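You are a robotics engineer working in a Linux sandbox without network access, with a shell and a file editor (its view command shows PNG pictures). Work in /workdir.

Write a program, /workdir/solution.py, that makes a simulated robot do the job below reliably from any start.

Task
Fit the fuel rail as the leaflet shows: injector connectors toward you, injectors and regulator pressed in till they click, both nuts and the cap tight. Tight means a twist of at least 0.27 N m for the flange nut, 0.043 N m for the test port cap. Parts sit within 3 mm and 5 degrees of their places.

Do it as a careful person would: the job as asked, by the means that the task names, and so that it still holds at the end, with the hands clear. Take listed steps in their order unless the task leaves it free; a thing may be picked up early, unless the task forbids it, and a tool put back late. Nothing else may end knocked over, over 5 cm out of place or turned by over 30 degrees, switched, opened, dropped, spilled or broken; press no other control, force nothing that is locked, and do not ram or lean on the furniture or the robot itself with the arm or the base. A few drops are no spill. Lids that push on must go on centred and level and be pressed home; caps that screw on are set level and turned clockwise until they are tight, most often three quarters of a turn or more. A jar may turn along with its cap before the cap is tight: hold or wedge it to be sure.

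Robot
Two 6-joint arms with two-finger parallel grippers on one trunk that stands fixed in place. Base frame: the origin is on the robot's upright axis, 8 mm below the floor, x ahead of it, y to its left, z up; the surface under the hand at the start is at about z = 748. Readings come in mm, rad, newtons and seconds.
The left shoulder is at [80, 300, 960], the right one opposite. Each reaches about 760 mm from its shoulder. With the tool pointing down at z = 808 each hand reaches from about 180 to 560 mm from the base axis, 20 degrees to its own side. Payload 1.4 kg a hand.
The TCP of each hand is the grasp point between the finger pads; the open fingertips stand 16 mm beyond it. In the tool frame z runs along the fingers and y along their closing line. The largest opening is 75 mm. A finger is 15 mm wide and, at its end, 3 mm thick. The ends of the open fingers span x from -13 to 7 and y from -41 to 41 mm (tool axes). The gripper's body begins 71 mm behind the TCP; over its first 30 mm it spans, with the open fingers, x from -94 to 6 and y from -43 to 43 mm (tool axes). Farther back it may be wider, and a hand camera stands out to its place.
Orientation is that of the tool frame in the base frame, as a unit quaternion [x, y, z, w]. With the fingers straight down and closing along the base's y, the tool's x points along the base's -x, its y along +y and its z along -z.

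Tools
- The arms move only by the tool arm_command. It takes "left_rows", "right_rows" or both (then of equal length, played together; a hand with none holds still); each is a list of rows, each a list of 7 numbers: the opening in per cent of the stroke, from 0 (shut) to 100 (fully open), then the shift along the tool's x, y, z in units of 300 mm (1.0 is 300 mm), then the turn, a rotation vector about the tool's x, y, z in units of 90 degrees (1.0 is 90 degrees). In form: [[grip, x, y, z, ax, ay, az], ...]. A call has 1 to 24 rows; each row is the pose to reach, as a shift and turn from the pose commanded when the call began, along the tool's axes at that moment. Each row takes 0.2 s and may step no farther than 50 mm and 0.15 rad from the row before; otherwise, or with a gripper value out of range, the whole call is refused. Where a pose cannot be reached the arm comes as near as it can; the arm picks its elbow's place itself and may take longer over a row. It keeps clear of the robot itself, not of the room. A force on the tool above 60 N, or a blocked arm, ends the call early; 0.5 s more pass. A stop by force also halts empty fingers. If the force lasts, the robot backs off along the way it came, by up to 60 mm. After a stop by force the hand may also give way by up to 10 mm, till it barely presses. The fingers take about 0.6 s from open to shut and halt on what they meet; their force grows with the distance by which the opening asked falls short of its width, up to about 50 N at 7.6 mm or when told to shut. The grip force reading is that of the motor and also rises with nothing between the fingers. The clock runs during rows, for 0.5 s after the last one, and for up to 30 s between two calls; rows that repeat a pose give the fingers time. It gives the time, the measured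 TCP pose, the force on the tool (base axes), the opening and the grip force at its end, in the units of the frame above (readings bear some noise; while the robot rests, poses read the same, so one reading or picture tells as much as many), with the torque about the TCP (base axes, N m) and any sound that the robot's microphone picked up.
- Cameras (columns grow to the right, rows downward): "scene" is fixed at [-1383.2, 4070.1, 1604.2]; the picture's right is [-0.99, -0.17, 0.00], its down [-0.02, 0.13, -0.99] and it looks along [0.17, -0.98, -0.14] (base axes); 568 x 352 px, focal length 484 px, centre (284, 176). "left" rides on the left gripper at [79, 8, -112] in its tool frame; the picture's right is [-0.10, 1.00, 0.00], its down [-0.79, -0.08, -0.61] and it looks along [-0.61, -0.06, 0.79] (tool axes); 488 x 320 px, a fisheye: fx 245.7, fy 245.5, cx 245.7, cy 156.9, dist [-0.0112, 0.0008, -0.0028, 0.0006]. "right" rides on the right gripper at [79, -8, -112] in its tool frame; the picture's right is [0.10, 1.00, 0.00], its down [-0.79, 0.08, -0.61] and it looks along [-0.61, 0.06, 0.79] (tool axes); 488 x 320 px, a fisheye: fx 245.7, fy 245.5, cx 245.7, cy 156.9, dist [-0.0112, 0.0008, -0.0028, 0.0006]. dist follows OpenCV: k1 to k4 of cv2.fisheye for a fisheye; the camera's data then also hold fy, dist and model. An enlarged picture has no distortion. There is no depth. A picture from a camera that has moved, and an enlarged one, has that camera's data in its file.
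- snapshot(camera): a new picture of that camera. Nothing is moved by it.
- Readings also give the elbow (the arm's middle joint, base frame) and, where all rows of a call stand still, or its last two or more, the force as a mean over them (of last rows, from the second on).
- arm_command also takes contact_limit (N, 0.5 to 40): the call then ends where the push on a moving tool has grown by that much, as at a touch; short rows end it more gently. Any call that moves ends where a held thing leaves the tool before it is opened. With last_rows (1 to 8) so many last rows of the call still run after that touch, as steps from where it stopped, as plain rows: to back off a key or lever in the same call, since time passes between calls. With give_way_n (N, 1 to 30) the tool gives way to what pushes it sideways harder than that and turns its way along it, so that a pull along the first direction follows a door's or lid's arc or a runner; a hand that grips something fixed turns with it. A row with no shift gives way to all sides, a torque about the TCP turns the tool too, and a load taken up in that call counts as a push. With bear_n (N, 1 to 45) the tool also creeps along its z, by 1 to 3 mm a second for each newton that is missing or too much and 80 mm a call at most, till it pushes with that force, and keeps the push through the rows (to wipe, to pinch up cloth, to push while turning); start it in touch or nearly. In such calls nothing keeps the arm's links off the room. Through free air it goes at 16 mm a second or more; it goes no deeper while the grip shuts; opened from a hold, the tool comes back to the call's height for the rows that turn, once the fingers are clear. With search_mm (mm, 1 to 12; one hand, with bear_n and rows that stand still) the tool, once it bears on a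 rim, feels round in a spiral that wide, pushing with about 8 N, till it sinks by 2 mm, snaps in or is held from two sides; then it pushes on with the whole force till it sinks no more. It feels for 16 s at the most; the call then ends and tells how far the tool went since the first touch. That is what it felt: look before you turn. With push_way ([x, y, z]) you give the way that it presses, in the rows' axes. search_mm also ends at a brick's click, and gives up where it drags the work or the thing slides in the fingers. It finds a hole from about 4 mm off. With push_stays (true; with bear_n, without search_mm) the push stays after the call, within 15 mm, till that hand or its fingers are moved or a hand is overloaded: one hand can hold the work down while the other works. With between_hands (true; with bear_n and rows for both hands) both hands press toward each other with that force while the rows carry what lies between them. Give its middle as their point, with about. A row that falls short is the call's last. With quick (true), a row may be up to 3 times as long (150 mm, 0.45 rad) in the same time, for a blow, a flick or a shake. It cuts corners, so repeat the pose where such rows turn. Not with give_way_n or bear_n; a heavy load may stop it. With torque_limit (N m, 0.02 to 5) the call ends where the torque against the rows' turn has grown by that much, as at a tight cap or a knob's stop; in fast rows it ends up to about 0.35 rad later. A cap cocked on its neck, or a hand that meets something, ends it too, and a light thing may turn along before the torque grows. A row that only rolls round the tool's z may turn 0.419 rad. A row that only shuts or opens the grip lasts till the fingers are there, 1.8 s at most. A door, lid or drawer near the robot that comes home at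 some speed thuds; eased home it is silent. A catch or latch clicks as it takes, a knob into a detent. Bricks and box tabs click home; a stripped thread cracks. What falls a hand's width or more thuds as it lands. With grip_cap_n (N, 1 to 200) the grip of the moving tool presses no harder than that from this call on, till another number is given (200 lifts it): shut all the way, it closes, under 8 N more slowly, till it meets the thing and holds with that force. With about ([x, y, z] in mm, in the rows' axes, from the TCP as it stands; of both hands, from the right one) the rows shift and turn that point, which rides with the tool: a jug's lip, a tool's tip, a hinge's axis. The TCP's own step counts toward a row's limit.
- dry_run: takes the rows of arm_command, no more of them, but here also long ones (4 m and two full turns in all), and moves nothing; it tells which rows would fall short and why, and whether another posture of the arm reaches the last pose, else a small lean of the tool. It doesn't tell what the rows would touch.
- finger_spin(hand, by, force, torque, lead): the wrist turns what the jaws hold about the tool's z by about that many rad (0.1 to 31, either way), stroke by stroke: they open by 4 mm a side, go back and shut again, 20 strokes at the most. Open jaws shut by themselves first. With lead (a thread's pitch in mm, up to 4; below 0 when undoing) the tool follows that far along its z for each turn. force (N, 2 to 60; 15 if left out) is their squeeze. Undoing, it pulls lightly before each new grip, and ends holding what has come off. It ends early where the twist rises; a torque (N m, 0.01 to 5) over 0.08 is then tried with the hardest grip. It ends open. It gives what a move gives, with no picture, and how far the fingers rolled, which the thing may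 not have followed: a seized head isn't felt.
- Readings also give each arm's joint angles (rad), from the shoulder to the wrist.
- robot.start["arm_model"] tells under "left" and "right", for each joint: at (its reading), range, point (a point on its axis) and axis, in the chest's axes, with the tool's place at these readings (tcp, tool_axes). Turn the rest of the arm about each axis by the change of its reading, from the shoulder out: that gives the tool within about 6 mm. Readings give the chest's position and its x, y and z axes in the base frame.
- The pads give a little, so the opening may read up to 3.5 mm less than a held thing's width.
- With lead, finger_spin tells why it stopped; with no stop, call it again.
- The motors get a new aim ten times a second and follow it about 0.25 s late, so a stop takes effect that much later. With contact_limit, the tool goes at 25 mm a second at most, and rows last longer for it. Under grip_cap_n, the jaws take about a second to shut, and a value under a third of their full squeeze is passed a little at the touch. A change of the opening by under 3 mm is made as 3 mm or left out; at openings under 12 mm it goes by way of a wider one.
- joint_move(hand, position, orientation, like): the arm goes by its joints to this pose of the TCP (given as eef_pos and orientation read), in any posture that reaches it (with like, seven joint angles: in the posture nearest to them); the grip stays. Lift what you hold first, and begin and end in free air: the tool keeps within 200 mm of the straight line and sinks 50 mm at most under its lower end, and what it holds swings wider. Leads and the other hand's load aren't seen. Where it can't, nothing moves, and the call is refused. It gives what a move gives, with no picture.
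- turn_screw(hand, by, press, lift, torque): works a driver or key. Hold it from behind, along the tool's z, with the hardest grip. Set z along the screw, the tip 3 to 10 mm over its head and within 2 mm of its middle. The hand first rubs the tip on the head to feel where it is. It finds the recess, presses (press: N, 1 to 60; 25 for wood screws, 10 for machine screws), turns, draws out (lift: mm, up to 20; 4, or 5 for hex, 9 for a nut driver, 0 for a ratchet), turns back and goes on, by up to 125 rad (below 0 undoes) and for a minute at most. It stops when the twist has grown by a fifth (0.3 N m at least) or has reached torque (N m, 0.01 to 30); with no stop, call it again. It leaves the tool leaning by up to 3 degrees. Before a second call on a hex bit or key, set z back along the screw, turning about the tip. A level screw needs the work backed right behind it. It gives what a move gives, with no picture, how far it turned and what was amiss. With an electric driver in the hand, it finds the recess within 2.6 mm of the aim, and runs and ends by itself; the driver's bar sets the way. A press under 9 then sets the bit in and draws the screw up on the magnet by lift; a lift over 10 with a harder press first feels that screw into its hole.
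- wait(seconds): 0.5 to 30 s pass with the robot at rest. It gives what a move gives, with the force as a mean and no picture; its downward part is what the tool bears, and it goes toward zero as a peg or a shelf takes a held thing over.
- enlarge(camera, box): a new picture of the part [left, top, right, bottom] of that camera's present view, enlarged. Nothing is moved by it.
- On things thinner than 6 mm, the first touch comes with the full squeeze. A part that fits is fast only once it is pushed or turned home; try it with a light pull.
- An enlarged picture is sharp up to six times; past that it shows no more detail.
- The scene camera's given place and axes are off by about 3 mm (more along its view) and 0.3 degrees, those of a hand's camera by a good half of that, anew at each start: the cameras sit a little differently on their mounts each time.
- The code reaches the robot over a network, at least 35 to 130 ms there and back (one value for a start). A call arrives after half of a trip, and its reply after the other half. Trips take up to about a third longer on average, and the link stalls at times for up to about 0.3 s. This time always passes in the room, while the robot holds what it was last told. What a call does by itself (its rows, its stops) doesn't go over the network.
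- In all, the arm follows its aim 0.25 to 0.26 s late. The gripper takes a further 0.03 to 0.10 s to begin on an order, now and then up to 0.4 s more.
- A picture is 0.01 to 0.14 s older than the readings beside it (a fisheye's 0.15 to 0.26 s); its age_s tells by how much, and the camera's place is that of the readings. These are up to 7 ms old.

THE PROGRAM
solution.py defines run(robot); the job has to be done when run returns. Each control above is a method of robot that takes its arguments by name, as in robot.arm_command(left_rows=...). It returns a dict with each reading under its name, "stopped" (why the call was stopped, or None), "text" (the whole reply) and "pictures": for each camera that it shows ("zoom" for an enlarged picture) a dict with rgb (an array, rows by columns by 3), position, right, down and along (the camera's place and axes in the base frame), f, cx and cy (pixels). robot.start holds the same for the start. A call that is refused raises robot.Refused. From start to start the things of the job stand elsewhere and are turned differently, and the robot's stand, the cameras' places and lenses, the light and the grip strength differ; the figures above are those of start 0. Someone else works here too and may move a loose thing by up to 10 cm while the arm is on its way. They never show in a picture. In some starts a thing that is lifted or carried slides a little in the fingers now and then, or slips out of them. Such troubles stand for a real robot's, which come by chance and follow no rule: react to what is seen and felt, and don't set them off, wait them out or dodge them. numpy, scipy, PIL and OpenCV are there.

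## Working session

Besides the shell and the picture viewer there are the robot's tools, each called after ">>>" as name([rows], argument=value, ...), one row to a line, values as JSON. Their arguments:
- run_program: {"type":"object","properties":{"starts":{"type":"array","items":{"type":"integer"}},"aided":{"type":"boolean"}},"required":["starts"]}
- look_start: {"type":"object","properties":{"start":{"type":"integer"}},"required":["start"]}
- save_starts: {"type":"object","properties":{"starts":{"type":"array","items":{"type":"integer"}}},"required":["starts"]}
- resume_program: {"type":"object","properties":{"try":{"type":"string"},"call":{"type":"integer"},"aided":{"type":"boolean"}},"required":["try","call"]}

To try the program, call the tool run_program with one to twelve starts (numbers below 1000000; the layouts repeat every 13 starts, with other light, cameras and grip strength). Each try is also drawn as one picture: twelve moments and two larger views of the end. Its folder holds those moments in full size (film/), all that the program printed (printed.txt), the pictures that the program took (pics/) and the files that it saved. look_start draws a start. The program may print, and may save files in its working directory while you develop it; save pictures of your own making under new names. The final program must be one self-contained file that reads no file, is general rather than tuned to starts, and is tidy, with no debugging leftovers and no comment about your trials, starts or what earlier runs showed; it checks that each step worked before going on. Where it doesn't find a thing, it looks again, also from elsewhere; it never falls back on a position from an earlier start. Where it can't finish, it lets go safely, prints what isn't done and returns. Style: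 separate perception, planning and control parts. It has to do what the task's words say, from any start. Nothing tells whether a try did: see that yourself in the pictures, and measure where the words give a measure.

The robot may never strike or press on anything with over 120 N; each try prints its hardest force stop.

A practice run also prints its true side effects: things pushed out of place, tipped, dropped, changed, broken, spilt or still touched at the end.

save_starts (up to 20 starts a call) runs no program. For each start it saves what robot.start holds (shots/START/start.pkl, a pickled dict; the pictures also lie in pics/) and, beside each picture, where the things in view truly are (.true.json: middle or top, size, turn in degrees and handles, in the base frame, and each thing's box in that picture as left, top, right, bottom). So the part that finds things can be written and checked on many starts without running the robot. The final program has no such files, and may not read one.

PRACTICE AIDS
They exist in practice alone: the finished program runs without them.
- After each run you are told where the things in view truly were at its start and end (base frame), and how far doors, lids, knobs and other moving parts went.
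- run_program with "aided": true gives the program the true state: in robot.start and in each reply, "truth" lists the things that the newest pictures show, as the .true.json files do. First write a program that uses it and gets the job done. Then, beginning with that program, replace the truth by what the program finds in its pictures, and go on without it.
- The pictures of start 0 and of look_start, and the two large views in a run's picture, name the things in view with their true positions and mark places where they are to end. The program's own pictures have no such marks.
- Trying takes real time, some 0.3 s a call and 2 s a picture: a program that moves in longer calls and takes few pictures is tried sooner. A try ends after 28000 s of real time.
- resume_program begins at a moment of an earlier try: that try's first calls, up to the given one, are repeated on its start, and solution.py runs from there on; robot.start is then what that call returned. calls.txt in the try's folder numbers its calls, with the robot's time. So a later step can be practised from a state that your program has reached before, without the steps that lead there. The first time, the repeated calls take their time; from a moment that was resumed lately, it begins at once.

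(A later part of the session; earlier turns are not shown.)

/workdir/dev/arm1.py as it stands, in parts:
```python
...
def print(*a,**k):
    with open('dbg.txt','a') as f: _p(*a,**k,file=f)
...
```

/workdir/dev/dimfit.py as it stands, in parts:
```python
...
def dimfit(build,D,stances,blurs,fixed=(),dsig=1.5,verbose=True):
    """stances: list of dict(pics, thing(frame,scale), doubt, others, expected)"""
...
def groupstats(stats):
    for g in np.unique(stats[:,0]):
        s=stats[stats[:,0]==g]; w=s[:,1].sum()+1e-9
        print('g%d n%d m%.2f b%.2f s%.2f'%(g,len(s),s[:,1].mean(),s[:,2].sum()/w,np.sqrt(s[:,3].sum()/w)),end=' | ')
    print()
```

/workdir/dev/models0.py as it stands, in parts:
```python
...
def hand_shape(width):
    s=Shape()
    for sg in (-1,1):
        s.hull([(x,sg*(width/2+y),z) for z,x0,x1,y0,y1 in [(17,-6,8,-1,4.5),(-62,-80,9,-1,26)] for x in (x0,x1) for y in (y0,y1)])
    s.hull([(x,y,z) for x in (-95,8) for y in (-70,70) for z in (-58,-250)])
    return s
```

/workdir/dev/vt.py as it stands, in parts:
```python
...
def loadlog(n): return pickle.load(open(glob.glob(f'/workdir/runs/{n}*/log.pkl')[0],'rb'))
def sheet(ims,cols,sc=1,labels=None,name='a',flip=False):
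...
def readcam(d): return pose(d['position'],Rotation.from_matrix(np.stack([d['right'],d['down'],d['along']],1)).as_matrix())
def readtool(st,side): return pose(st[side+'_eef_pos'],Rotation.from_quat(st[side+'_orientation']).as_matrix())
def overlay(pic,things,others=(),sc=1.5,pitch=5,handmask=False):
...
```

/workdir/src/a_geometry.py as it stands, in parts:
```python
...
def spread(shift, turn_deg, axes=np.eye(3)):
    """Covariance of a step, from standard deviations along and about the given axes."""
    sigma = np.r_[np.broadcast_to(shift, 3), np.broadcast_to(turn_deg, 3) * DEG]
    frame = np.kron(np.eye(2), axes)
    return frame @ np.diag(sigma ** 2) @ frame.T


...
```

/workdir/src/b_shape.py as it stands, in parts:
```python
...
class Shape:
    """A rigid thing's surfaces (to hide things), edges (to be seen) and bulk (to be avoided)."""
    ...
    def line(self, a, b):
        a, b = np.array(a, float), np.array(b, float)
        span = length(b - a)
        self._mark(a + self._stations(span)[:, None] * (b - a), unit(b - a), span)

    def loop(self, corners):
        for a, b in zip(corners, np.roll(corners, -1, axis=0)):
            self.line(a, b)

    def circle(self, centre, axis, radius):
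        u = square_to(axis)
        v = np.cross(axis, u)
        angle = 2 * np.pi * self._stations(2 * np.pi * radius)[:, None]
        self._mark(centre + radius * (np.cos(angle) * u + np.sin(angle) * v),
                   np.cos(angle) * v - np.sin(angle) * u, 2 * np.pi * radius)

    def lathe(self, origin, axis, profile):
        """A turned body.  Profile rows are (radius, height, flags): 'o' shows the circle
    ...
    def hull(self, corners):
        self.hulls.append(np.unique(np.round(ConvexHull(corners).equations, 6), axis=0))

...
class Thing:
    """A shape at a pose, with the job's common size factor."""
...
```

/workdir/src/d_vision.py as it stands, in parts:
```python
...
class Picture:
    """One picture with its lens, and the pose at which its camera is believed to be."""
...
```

View /workdir/pics/a.png

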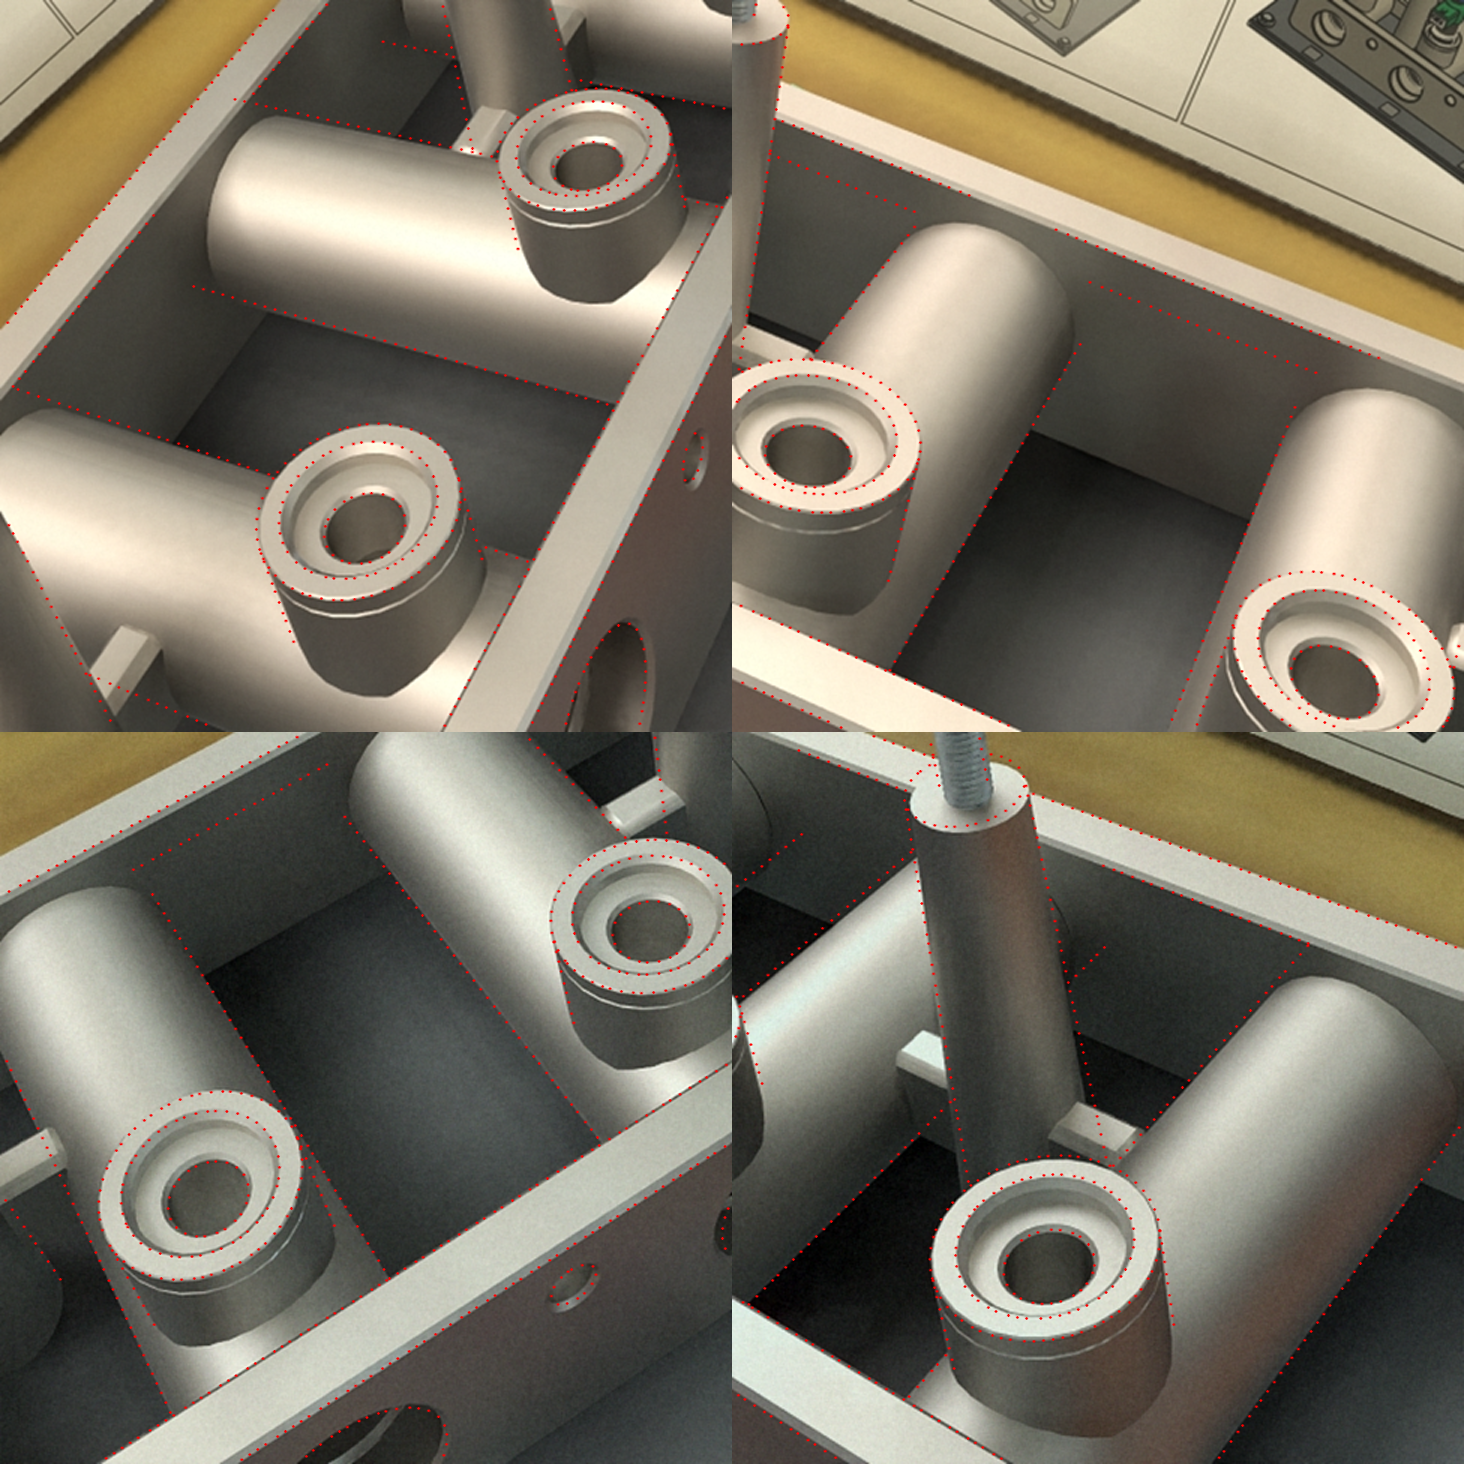

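```bash
cd /workdir; cat > dev/models1.py <<'EOF'
MD=dict(pitch=91.00,bz=73.60,br=17.57,cr=13.65,cr2=12.6,cd=1.5,cz=68.56,hr=7.02,hr2=8.1,hd=1.2,sx=45.02,sz=156.69,sr2=3.2,pz=113.60,pr=10.20,pr0=13.97,sr=4.03,f0=-38.64,f1=-25.86,fz=60.04,ch=1.,b0=90,b1=103,wy=178.,hz=33.,hrad=16.,rr=21.96,cf=-64.66,cb=134.24,cy=203.31,tf=-51.18,tb=122.52,ty=192.75,tr=8.5,tz=7.,plate=6.00,kz=49.60,kr=4.38,pc=1.,gz=68.6)
def manifold_shape(pitch,bz,br,cr,cr2,cd,cz,hr,hr2,hd,sx,sz,sr2,pz,pr,pr0,sr,f0,f1,fz,ch,b0,b1,wy,hz,hrad,rr,cf,cb,cy,tf,tb,ty,tr,tz,plate,kz,kr,pc,gz):
    s=Shape()
    s.hull([(x,y,z) for z,c in((0,0),(plate-pc,0),(plate,pc)) for x in (cf+c,cb-c) for y in (-cy+c,cy-c)])
    for z,c in ((plate,pc),(plate-pc,0),(0,0)): s.loop(np.array([(cf+c,-cy+c,z),(cb-c,-cy+c,z),(cb-c,cy-c,z),(cf+c,cy-c,z)]))
    for x0,x1 in ((f0,f1),(b0,b1)):
        s.hull([(x,y,z) for z,c,e in((plate,0,0),(fz-8,0,0),(fz-ch,0,4),(fz,ch,9)) for x in (x0+c,x1-c) for y in (-wy+e,wy-e)])
        for x,sg in ((x0,1),(x1,-1)):
            s.line((x+sg*ch,-wy+10,fz),(x+sg*ch,wy-10,fz)); s.line((x,-wy+10,fz-ch),(x,wy-10,fz-ch))
            s.line((x,-wy+10,plate),(x,wy-10,plate))
            for y in (-wy,wy): s.line((x+sg*ch/2,y,plate+10),(x+sg*ch/2,y,fz-10))
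    for k in (1.5,.5,-.5,-1.5):
        y=k*pitch
        s.lathe((0,y,0),Z,[(br,hz,''),(br,hz+rr-6,'|'),(br,gz,'o|'),(br,bz,'o'),(cr,bz,'o'),(cr2,bz-cd,'o'),(cr2,cz,'o'),(hr2,cz,'o'),(hr,cz-hd,'o'),(hr,hz+rr,'')])
        s.lathe((0,y,hz),X,[(rr,f1,'o|'),(rr,b0,'o')])
        s.circle(np.array([f0,y,hz]),X,hrad)
    for y in (-pitch,pitch):
        s.lathe((sx,y,0),Z,[(pr0,plate,''),(pr0+(pr-pr0)*.45,plate+(pz-plate)*.45,'|'),(pr,pz,'o'),(sr,pz,'o|'),(sr,sz-1,''),(sr2,sz,'o'),(0,sz,'')])
    for y in (-pitch,0,pitch): s.circle(np.array([f0,y,kz]),X,kr)
    for x in (tf,tb):
        for y in (-ty,ty): s.lathe((x,y,0),Z,[(tr,plate,''),(tr,tz,'o'),(5.5,tz,''),(5.5,tz+4,''),(0,tz+4,'')])
    return s
EOF
cat > dev/fit3.py <<'EOF'
exec(open('/workdir/dev/vt.py').read()); exec(open('/workdir/dev/models0.py').read()); exec(open('/workdir/dev/models1.py').read()); exec(open('/workdir/dev/dimfit.py').read())
P=[e for e in loadlog('009') if e['kind']=='pic']
hs=hand_shape(75); sh=manifold_shape(**MD)
def mk(e): return Picture(e['pic'],readcam(e['pic']),Thing('hand',hs,readtool(e['state'],e['side'])))
ST=[dict(pics=[mk(e) for e in P[i+1:i+3]],thing=Thing('m',sh,fr),doubt=spread(10,5),i=i) for i,fr,_ in pickle.load(open('/workdir/dev/fit2.pkl','rb'))[1]]
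D,stats=dimfit(manifold_shape,MD,ST,(3,2,1.5,1,1,.8,.8),fixed=('pitch','plate'),dsig=.5)
print(np.sort([s['match'] for s in ST])[:10]); groupstats(stats[(stats[:,0]<50)|(stats[:,0]>95)])
pickle.dump((D,[(s['i'],s['thing'].frame,s['info']) for s in ST]),open('/workdir/dev/fit3.pkl','wb'))
ims=[overlay(ST[k]['pics'][j],[ST[k]['thing']],sc=1.5,pitch=7) for k,j in ((4,1),(10,0),(58,0),(60,1))]
sheet(ims,2,1,flip=True)
EOF
time python3 dev/fit3.py
```

```text
blur 3 match 0.855 max dd 2.05
blur 2 match 0.825 max dd 1.06
blur 1.5 match 0.793 max dd 1.35
blur 1 match 0.730 max dd 0.93
blur 1 match 0.734 max dd 0.16
blur 0.8 match 0.693 max dd 0.10
blur 0.8 match 0.693 max dd 0.10
dict(pitch=91.00,bz=71.25,br=17.58,cr=13.64,cr2=13.14,cd=2.07,cz=66.28,hr=6.95,hr2=6.95,hd=0.03,sx=45.15,sz=154.66,sr2=3.52,pz=111.05,pr=10.15,pr0=13.99,sr=4.00,f0=-38.69,f1=-25.85,fz=57.76,ch=-0.00,b0=93.07,b1=106.23,wy=175.76,hz=30.30,hrad=18.29,rr=21.91,cf=-65.68,cb=131.02,cy=202.04,tf=-52.98,tb=123.58,ty=191.60,tr=8.52,tz=7.17,plate=6.00,kz=47.66,kr=4.19,pc=0.05,gz=66.51)
weak: []
[0.37 0.44 0.45 0.45 0.46 0.46 0.46 0.47 0.47 0.48]
g0 n1328 m0.69 b0.04 s0.38 | g1 n274 m0.65 b0.02 s0.33 | g2 n2015 m0.50 b-0.05 s0.39 | g3 n7407 m0.71 b-0.03 s0.30 | g4 n1339 m0.69 b0.05 s0.38 | g5 n272 m0.65 b0.04 s0.32 | g6 n2011 m0.51 b-0.03 s0.38 | g7 n7403 m0.72 b0.02 s0.29 | g8 n220 m0.36 b0.28 s0.38 | g10 n598 m0.54 b0.15 s0.39 | g11 n6906 m0.47 b0.04 s0.30 | g12 n13372 m0.86 b0.00 s0.16 | g13 n13382 m0.86 b0.01 s0.16 | g14 n9624 m0.59 b-0.07 s0.30 | g15 n247 m0.57 b-0.05 s0.35 | g16 n349 m0.64 b-0.01 s0.28 | g17 n14917 m0.80 b-0.02 s0.23 | g18 n14922 m0.80 b-0.02 s0.23 | g20 n26 m0.87 b0.12 s0.21 | g21 n95 m0.72 b0.01 s0.20 | g22 n12171 m0.69 b-0.03 s0.23 | g23 n12165 m0.69 b-0.03 s0.23 | g24 n4848 m0.56 b-0.17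 s0.33 | g25 n382 m0.47 b0.09 s0.44 | g26 n510 m0.51 b-0.03 s0.41 | g27 n11470 m0.74 b-0.04 s0.25 | g28 n11479 m0.74 b-0.04 s0.25 | g30 n18 m0.68 b-0.45 s0.49 | g31 n143 m0.40 b0.17 s0.38 | g32 n408 m0.62 b-0.05 s0.29 | g33 n570 m0.61 b0.04 s0.27 | g34 n1735 m0.68 b-0.07 s0.28 | g35 n114 m0.68 b0.00 s0.27 | g36 n153 m0.63 b0.03 s0.29 | g37 n3774 m0.73 b-0.02 s0.23 | g38 n2943 m0.66 b0.02 s0.24 | g39 n1643 m0.61 b-0.02 s0.29 | g40 n1375 m0.56 b-0.01 s0.31 | g41 n1465 m0.73 b0.03 s0.24 | g42 n1458 m0.73 b0.03 s0.24 | g44 n2010 m0.76 b0.04 s0.23 | g45 n2729 m0.58 b-0.01 s0.27 | g46 n1749 m0.54 b-0.14 s0.34 | g47 n2206 m0.63 b0.00 s0.30 | g48 n981 m0.74 b-0.03 s0.23 | g49 n1010 m0.63 b-0.02 s0.25 | g96 n2367 m0.73 b0.00 s0.25 | g97 n2004 m0.73 b0.06 s0.24 | g98 n1928 m0.65 b-0.02 s0.23 | g99 n459 m0.60 b0.04 s0.25 | g100 n1182 m0.63 b-0.00 s0.30 | g101 n1092 m0.58 b-0.02 s0.29 | g102 n396 m0.50 b0.04 s0.35 | g103 n2475 m0.72 b0.04 s0.25 | g104 n2698 m0.72 b0.04 s0.23 | g105 n2217 m0.68 b-0.01 s0.22 | g106 n537 m0.60 b0.06 s0.25 | g107 n1407 m0.58 b-0.01 s0.30 | g108 n1446 m0.66 b-0.05 s0.25 | g109 n533 m0.55 b0.00 s0.32 | g110 n784 m0.52 b-0.01 s0.33 | g111 n1213 m0.52 b-0.00 s0.29 | g112 n828 m0.55 b-0.03 s0.32 | g113 n438 m0.69 b0.01 s0.34 | g114 n436 m0.71 b-0.02 s0.29 | g115 n211 m0.42 b-0.05 s0.53 | g116 n465 m0.35 b0.06 s0.45 | 
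real	0m50.088s
user	1m34.892s
sys	0m0.489s
```

View /workdir/pics/a.png

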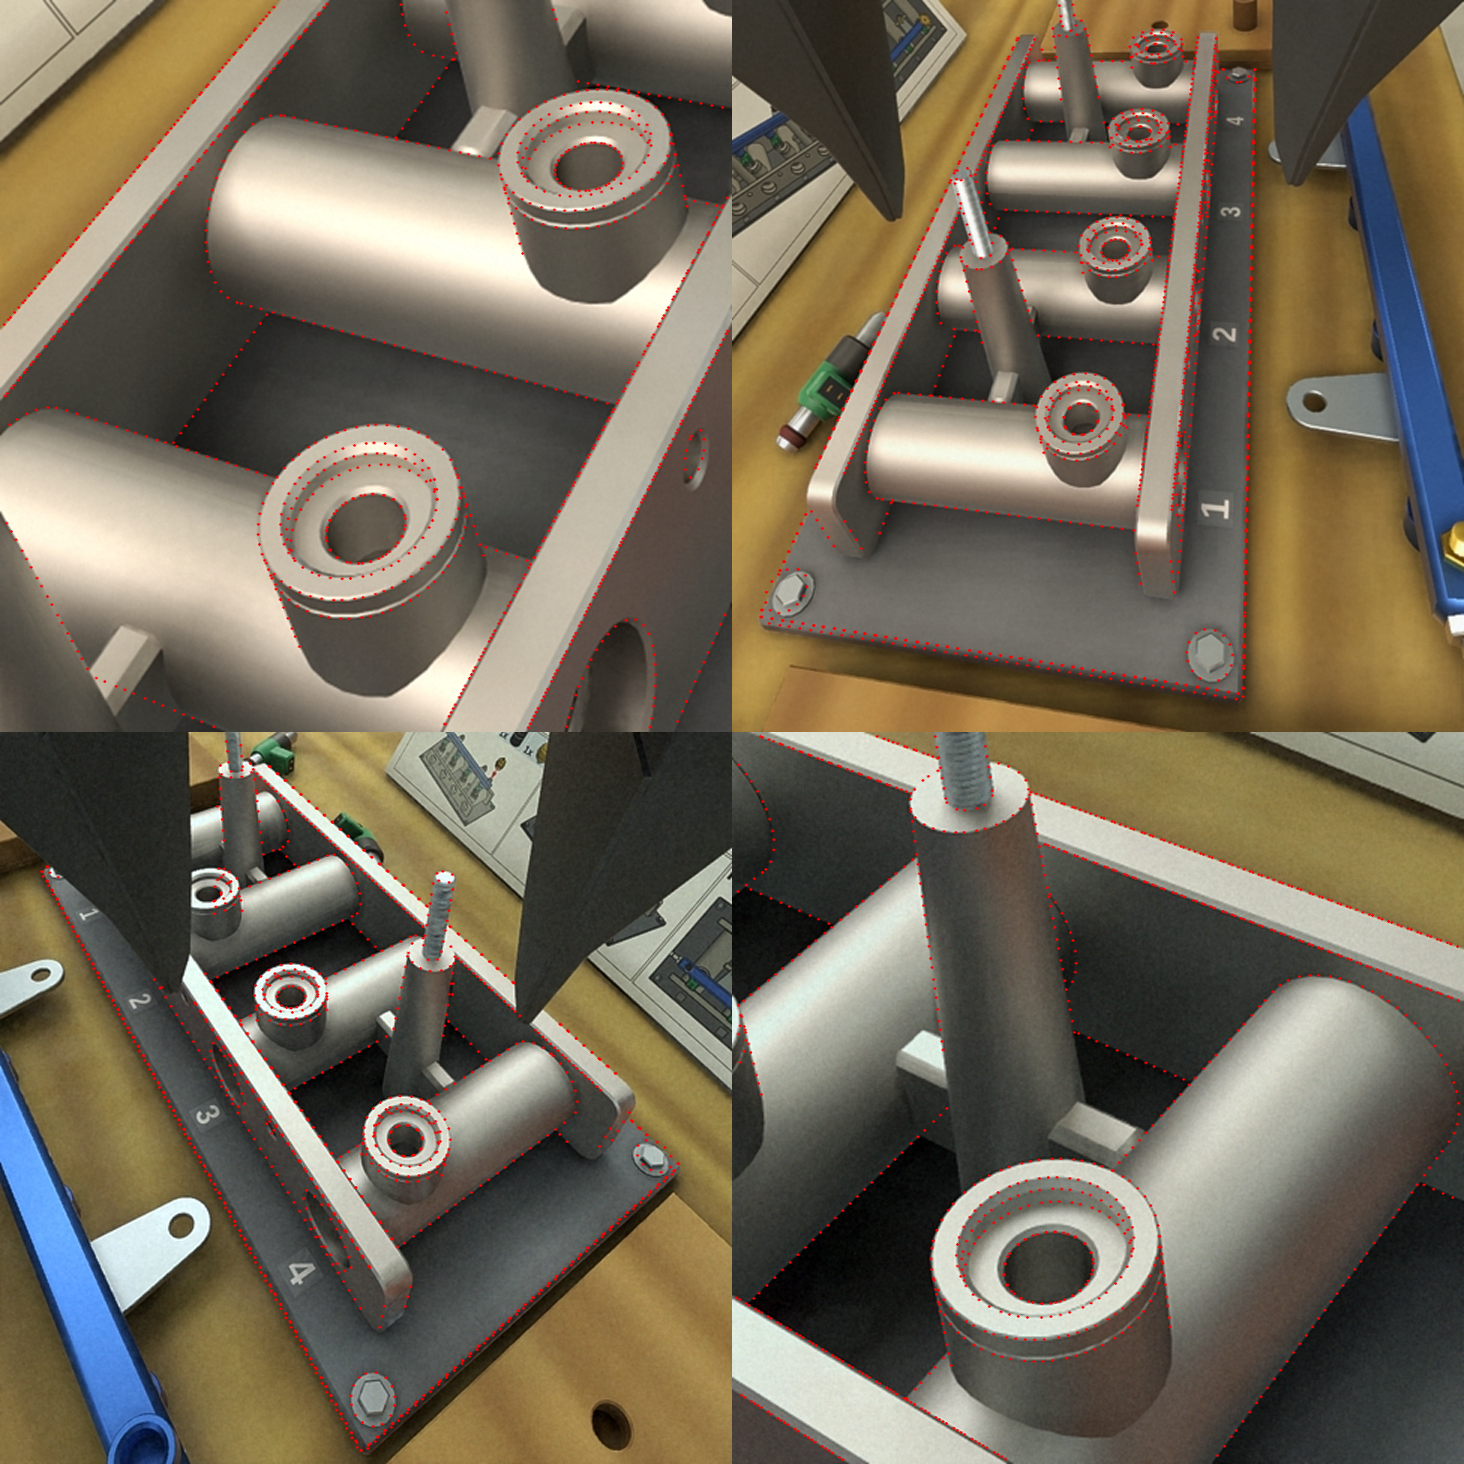

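```bash
cd /workdir && ls -la . src dev runs
```

```text
.:
total 44
drwxr-xr-x  8 agent agent 4096 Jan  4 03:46 .
drwxr-xr-x 22 root  root  4096 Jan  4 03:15 ..
drwxr-xr-x  2 agent agent 4096 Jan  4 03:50 dev
drwxr-xr-x  2 agent agent 4096 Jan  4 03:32 pics
drwxr-xr-x 21 agent agent 4096 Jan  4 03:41 runs
drwxr-xr-x 22 agent agent 4096 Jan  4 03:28 shots
-rw-r--r--  1 agent agent 6719 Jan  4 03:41 solution.py
drwxr-xr-x  2 agent agent 4096 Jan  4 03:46 src
drwxr-xr-x  3 agent agent 4096 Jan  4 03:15 start0

dev:
total 148
drwxr-xr-x 2 agent agent  4096 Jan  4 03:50 .
drwxr-xr-x 8 agent agent  4096 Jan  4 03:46 ..
-rw-r--r-- 1 agent agent  2985 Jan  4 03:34 arm1.py
-rw-r--r-- 1 agent agent  2495 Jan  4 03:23 base0.py
-rw-r--r-- 1 agent agent  1111 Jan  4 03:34 collect1.py
-rw-r--r-- 1 agent agent  1563 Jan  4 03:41 collect2.py
-rw-r--r-- 1 agent agent  3355 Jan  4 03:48 dimfit.py
-rw-r--r-- 1 agent agent   948 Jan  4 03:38 dl.py
-rw-r--r-- 1 agent agent   660 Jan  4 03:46 fit1.py
-rw-r--r-- 1 agent agent 34086 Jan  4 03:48 fit2.pkl
-rw-r--r-- 1 agent agent  1155 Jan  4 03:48 fit2.py
-rw-r--r-- 1 agent agent 34207 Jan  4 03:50 fit3.pkl
-rw-r--r-- 1 agent agent   945 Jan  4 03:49 fit3.py
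-rw-r--r-- 1 agent agent  2171 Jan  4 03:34 kin.py
-rw-r--r-- 1 agent agent  1359 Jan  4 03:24 kin0.py
-rw-r--r-- 1 agent agent  1618 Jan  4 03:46 models0.py
-rw-r--r-- 1 agent agent  1901 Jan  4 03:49 models1.py
-rw-r--r-- 1 agent agent  1154 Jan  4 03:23 mont.py
-rw-r--r-- 1 agent agent  1807 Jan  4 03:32 ortho.py
-rw-r--r-- 1 agent agent  1005 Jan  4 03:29 survey1.py
-rw-r--r-- 1 agent agent  1872 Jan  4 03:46 vt.py

runs:
total 84
drwxr-xr-x 21 agent agent 4096 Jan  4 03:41 .
drwxr-xr-x  8 agent agent 4096 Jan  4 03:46 ..
drwxr-xr-x  3 agent agent 4096 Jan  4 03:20 002_start1
drwxr-xr-x  4 agent agent 4096 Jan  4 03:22 003_start0
drwxr-xr-x  4 agent agent 4096 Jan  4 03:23 004_start0
drwxr-xr-x  4 agent agent 4096 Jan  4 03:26 005_start0
drwxr-xr-x  4 agent agent 4096 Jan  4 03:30 007_start0
drwxr-xr-x  4 agent agent 4096 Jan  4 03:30 007_start1
drwxr-xr-x  4 agent agent 4096 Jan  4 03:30 007_start2
drwxr-xr-x  4 agent agent 4096 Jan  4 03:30 007_start3
drwxr-xr-x  4 agent agent 4096 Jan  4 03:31 008_start10
drwxr-xr-x  4 agent agent 4096 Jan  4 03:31 008_start11
drwxr-xr-x  4 agent agent 4096 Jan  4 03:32 008_start12
drwxr-xr-x  4 agent agent 4096 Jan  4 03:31 008_start4
drwxr-xr-x  4 agent agent 4096 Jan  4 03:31 008_start5
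drwxr-xr-x  4 agent agent 4096 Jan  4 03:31 008_start6
drwxr-xr-x  4 agent agent 4096 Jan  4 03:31 008_start7
drwxr-xr-x  4 agent agent 4096 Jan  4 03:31 008_start8
drwxr-xr-x  4 agent agent 4096 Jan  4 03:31 008_start9
drwxr-xr-x  4 agent agent 4096 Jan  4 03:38 009_start0
drwxr-xr-x  4 agent agent 4096 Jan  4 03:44 010_start0

src:
total 36
drwxr-xr-x 2 agent agent 4096 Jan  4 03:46 .
drwxr-xr-x 8 agent agent 4096 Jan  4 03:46 ..
-rw-r--r-- 1 agent agent 7027 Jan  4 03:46 a_geometry.py
-rw-r--r-- 1 agent agent 7817 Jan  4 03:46 b_shape.py
-rw-r--r-- 1 agent agent 9080 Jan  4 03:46 d_vision.py
```

```bash
cd /workdir && cat src/a_geometry.py
```

```text
"""Fits a fuel rail to its manifold with two arms and their hand cameras.

The file has five parts: geometry, shapes of the things, perception, planning
and control, and the job itself.  Lengths are in mm, angles in rad unless named
otherwise, and a pose is a 4 x 4 matrix.
"""
import re

import cv2
import numpy as np
from scipy.spatial import ConvexHull
from scipy.spatial.transform import Rotation

# =============================================================================
# Geometry
# =============================================================================

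X, Y, Z = np.eye(3)
DEG = np.pi / 180


def unit(v):
    v = np.asarray(v, float)
    return v / np.maximum(np.linalg.norm(v, axis=-1, keepdims=True), 1e-12)


def length(v):
    return np.linalg.norm(v, axis=-1)


def dot(a, b):
    return np.sum(a * b, axis=-1)


def wrap(angle):
    return (angle + np.pi) % (2 * np.pi) - np.pi


def angle_between(a, b):
    return np.arccos(np.clip(dot(unit(a), unit(b)), -1, 1))


def heading(v):
    return np.arctan2(v[..., 1], v[..., 0])


def rot(axis, angle):
    """Rotation matrices about the x (0), y (1) or z (2) axis."""
    angle = np.asarray(angle, float)
    matrix = np.zeros(angle.shape + (3, 3))
    i, j = (axis + 1) % 3, (axis + 2) % 3
    matrix[..., axis, axis] = 1
    matrix[..., i, i] = matrix[..., j, j] = np.cos(angle)
    matrix[..., j, i] = np.sin(angle)
    matrix[..., i, j] = -np.sin(angle)
    return matrix


def rotation(vector):
    return Rotation.from_rotvec(vector).as_matrix()


def rotation_vector(matrix):
    return Rotation.from_matrix(matrix).as_rotvec()


def swing(a, b):
    """The shortest rotation that takes direction a to direction b."""
    axis = np.cross(a, b)
    if length(axis) < 1e-9:
        axis = square_to(a)
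    return rotation(unit(axis) * angle_between(a, b))


def square_to(v):
    return unit(np.cross(v, X if abs(unit(v)[0]) < 0.8 else Y))


def transposed(matrix):
    return np.swapaxes(matrix, -1, -2)


def turned(matrix, v):
    return np.einsum('...ij,...j->...i', matrix, v)


def pose(position=(0, 0, 0), axes=np.eye(3)):
    position, axes = np.asarray(position, float), np.asarray(axes, float)
    result = np.zeros(np.broadcast_shapes(position.shape[:-1], axes.shape[:-2]) + (4, 4))
    result[..., :3, :3] = axes
    result[..., :3, 3] = position
    result[..., 3, 3] = 1
    return result


def place_of(frame):
    return frame[..., :3, 3]


def axes_of(frame):
    return frame[..., :3, :3]


def axis_of(frame, index=2):
    return frame[..., :3, index]


def inverse(frame):
    back = transposed(axes_of(frame))
    return pose(-turned(back, place_of(frame)), back)


def carry(frame, points):
    """Points given in a frame, in that frame's parent."""
    return np.asarray(points, float) @ transposed(axes_of(frame)) + place_of(frame)


def shifted(frame, shift):
    return pose(place_of(frame) + shift, axes_of(frame))


def nudged(frame, step):
    """The frame moved by step[:3] and turned about its own origin by step[3:]."""
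    return pose(place_of(frame) + step[..., :3], rotation(step[..., 3:]) @ axes_of(frame))


def difference(goal, frame):
    """The step for which nudged(frame, step) is the goal."""
    turn = rotation_vector(axes_of(goal) @ transposed(axes_of(frame)))
    return np.concatenate([place_of(goal) - place_of(frame), turn], axis=-1)


def turned_about(frame, point, matrix):
    return pose(point + turned(matrix, place_of(frame) - point), matrix @ axes_of(frame))


def lever(arm):
    """Turns a step of a frame into the step of a point that rides at arm from it."""
    matrix = np.eye(6)
    matrix[:3, 3:] = np.cross(np.eye(3), arm).T
    return matrix


def spread(shift, turn_deg, axes=np.eye(3)):
    """Covariance of a step, from standard deviations along and about the given axes."""
    sigma = np.r_[np.broadcast_to(shift, 3), np.broadcast_to(turn_deg, 3) * DEG]
    frame = np.kron(np.eye(2), axes)
    return frame @ np.diag(sigma ** 2) @ frame.T


class Kinematics:
    """Closed-form kinematics of one arm; both arms use the same signs of the angles."""

    OFFSET, UPPER, WRIST = 20.0, 264.0, 74.0
    FORE = np.array([245.0, 0.0, 60.0])
    TOOL = np.array([44.0, 0.0, 166.3])
    TOOL_AXES = np.array([[0, 0, 1.0], [0, 1, 0], [-1, 0, 0]])
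    LIMITS = np.array([[-2.58, 2.58], [-1.536, 2.059], [-1.536, 1.484],
                       [-1.536, 1.536], [-1.536, 1.536], [-2.059, 2.059]])

    def __init__(self, side):
        self.sign = 1 if side == 'left' else -1
        self.base = np.array([60.0, 300.0 * self.sign, 960.0])

    def chain(self, q):
        """Tool pose, a point on each joint's axis, and each joint's axis."""
        q = np.asarray(q, float)
        column = rot(2, q[..., 0])
        upper = column @ rot(1, q[..., 1])
        fore = upper @ rot(1, q[..., 2])
        wrist = fore @ rot(1, q[..., 3])
        hand = wrist @ rot(2, q[..., 4])
        tool = hand @ rot(0, q[..., 5]) @ self.TOOL_AXES
        shoulder = self.base + self.OFFSET * column[..., 0]
        elbow = shoulder + self.UPPER * upper[..., 2]
        knuckle = elbow + fore @ self.FORE
        centre = knuckle + self.WRIST * wrist[..., 0]
        points = [np.broadcast_to(self.base, elbow.shape), shoulder, elbow, knuckle, centre, centre]
        axes = [column[..., 2]] + [column[..., 1]] * 3 + [wrist[..., 2], hand[..., 0]]
        return pose(centre + tool @ self.TOOL, tool), np.stack(points, -2), np.stack(axes, -2)

    def forward(self, q):
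        return self.chain(q)[0]

    def jacobian(self, q):
        tool, points, axes = self.chain(q)
        linear = np.cross(axes, place_of(tool)[..., None, :] - points)
        return transposed(np.concatenate([linear, axes], axis=-1))

    def solve(self, tool):
        """Joint angles for tool poses, and how far they keep from the limits (< 0: no reach)."""
        centre = place_of(tool) - axes_of(tool) @ self.TOOL - self.base
        yaw = heading(centre)
        local = rot(2, -yaw) @ axes_of(tool) @ self.TOOL_AXES.T
        lean = np.arcsin(np.clip(local[..., 1, 0], -1, 1))
        pitch = np.arctan2(-local[..., 2, 0], local[..., 0, 0])
        pitch = np.where(pitch < -1.5, pitch + 2 * np.pi, pitch)
        roll = np.arctan2(-local[..., 1, 2], local[..., 1, 1])
        out = length(centre[..., :2]) - self.OFFSET - self.WRIST * np.cos(pitch)
        up = centre[..., 2] + self.WRIST * np.sin(pitch)
        fore = length(self.FORE)
        cosine = (out ** 2 + up ** 2 - self.UPPER ** 2 - fore ** 2) / (2 * self.UPPER * fore)
        bend = np.arccos(np.clip(cosine, -1, 1))
        shoulder = np.arctan2(out, up) - np.arctan2(fore * np.sin(bend), self.UPPER + fore * np.cos(bend))
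        elbow = bend - np.arctan2(self.FORE[0], self.FORE[2])
        q = np.stack([yaw, shoulder, elbow, pitch - shoulder - elbow, lean, roll], axis=-1)
        margin = np.minimum(q - self.LIMITS[:, 0], self.LIMITS[:, 1] - q).min(axis=-1)
        return q, np.minimum(margin, np.where(cosine < 1, bend - 0.3, 0.7 - cosine))
```

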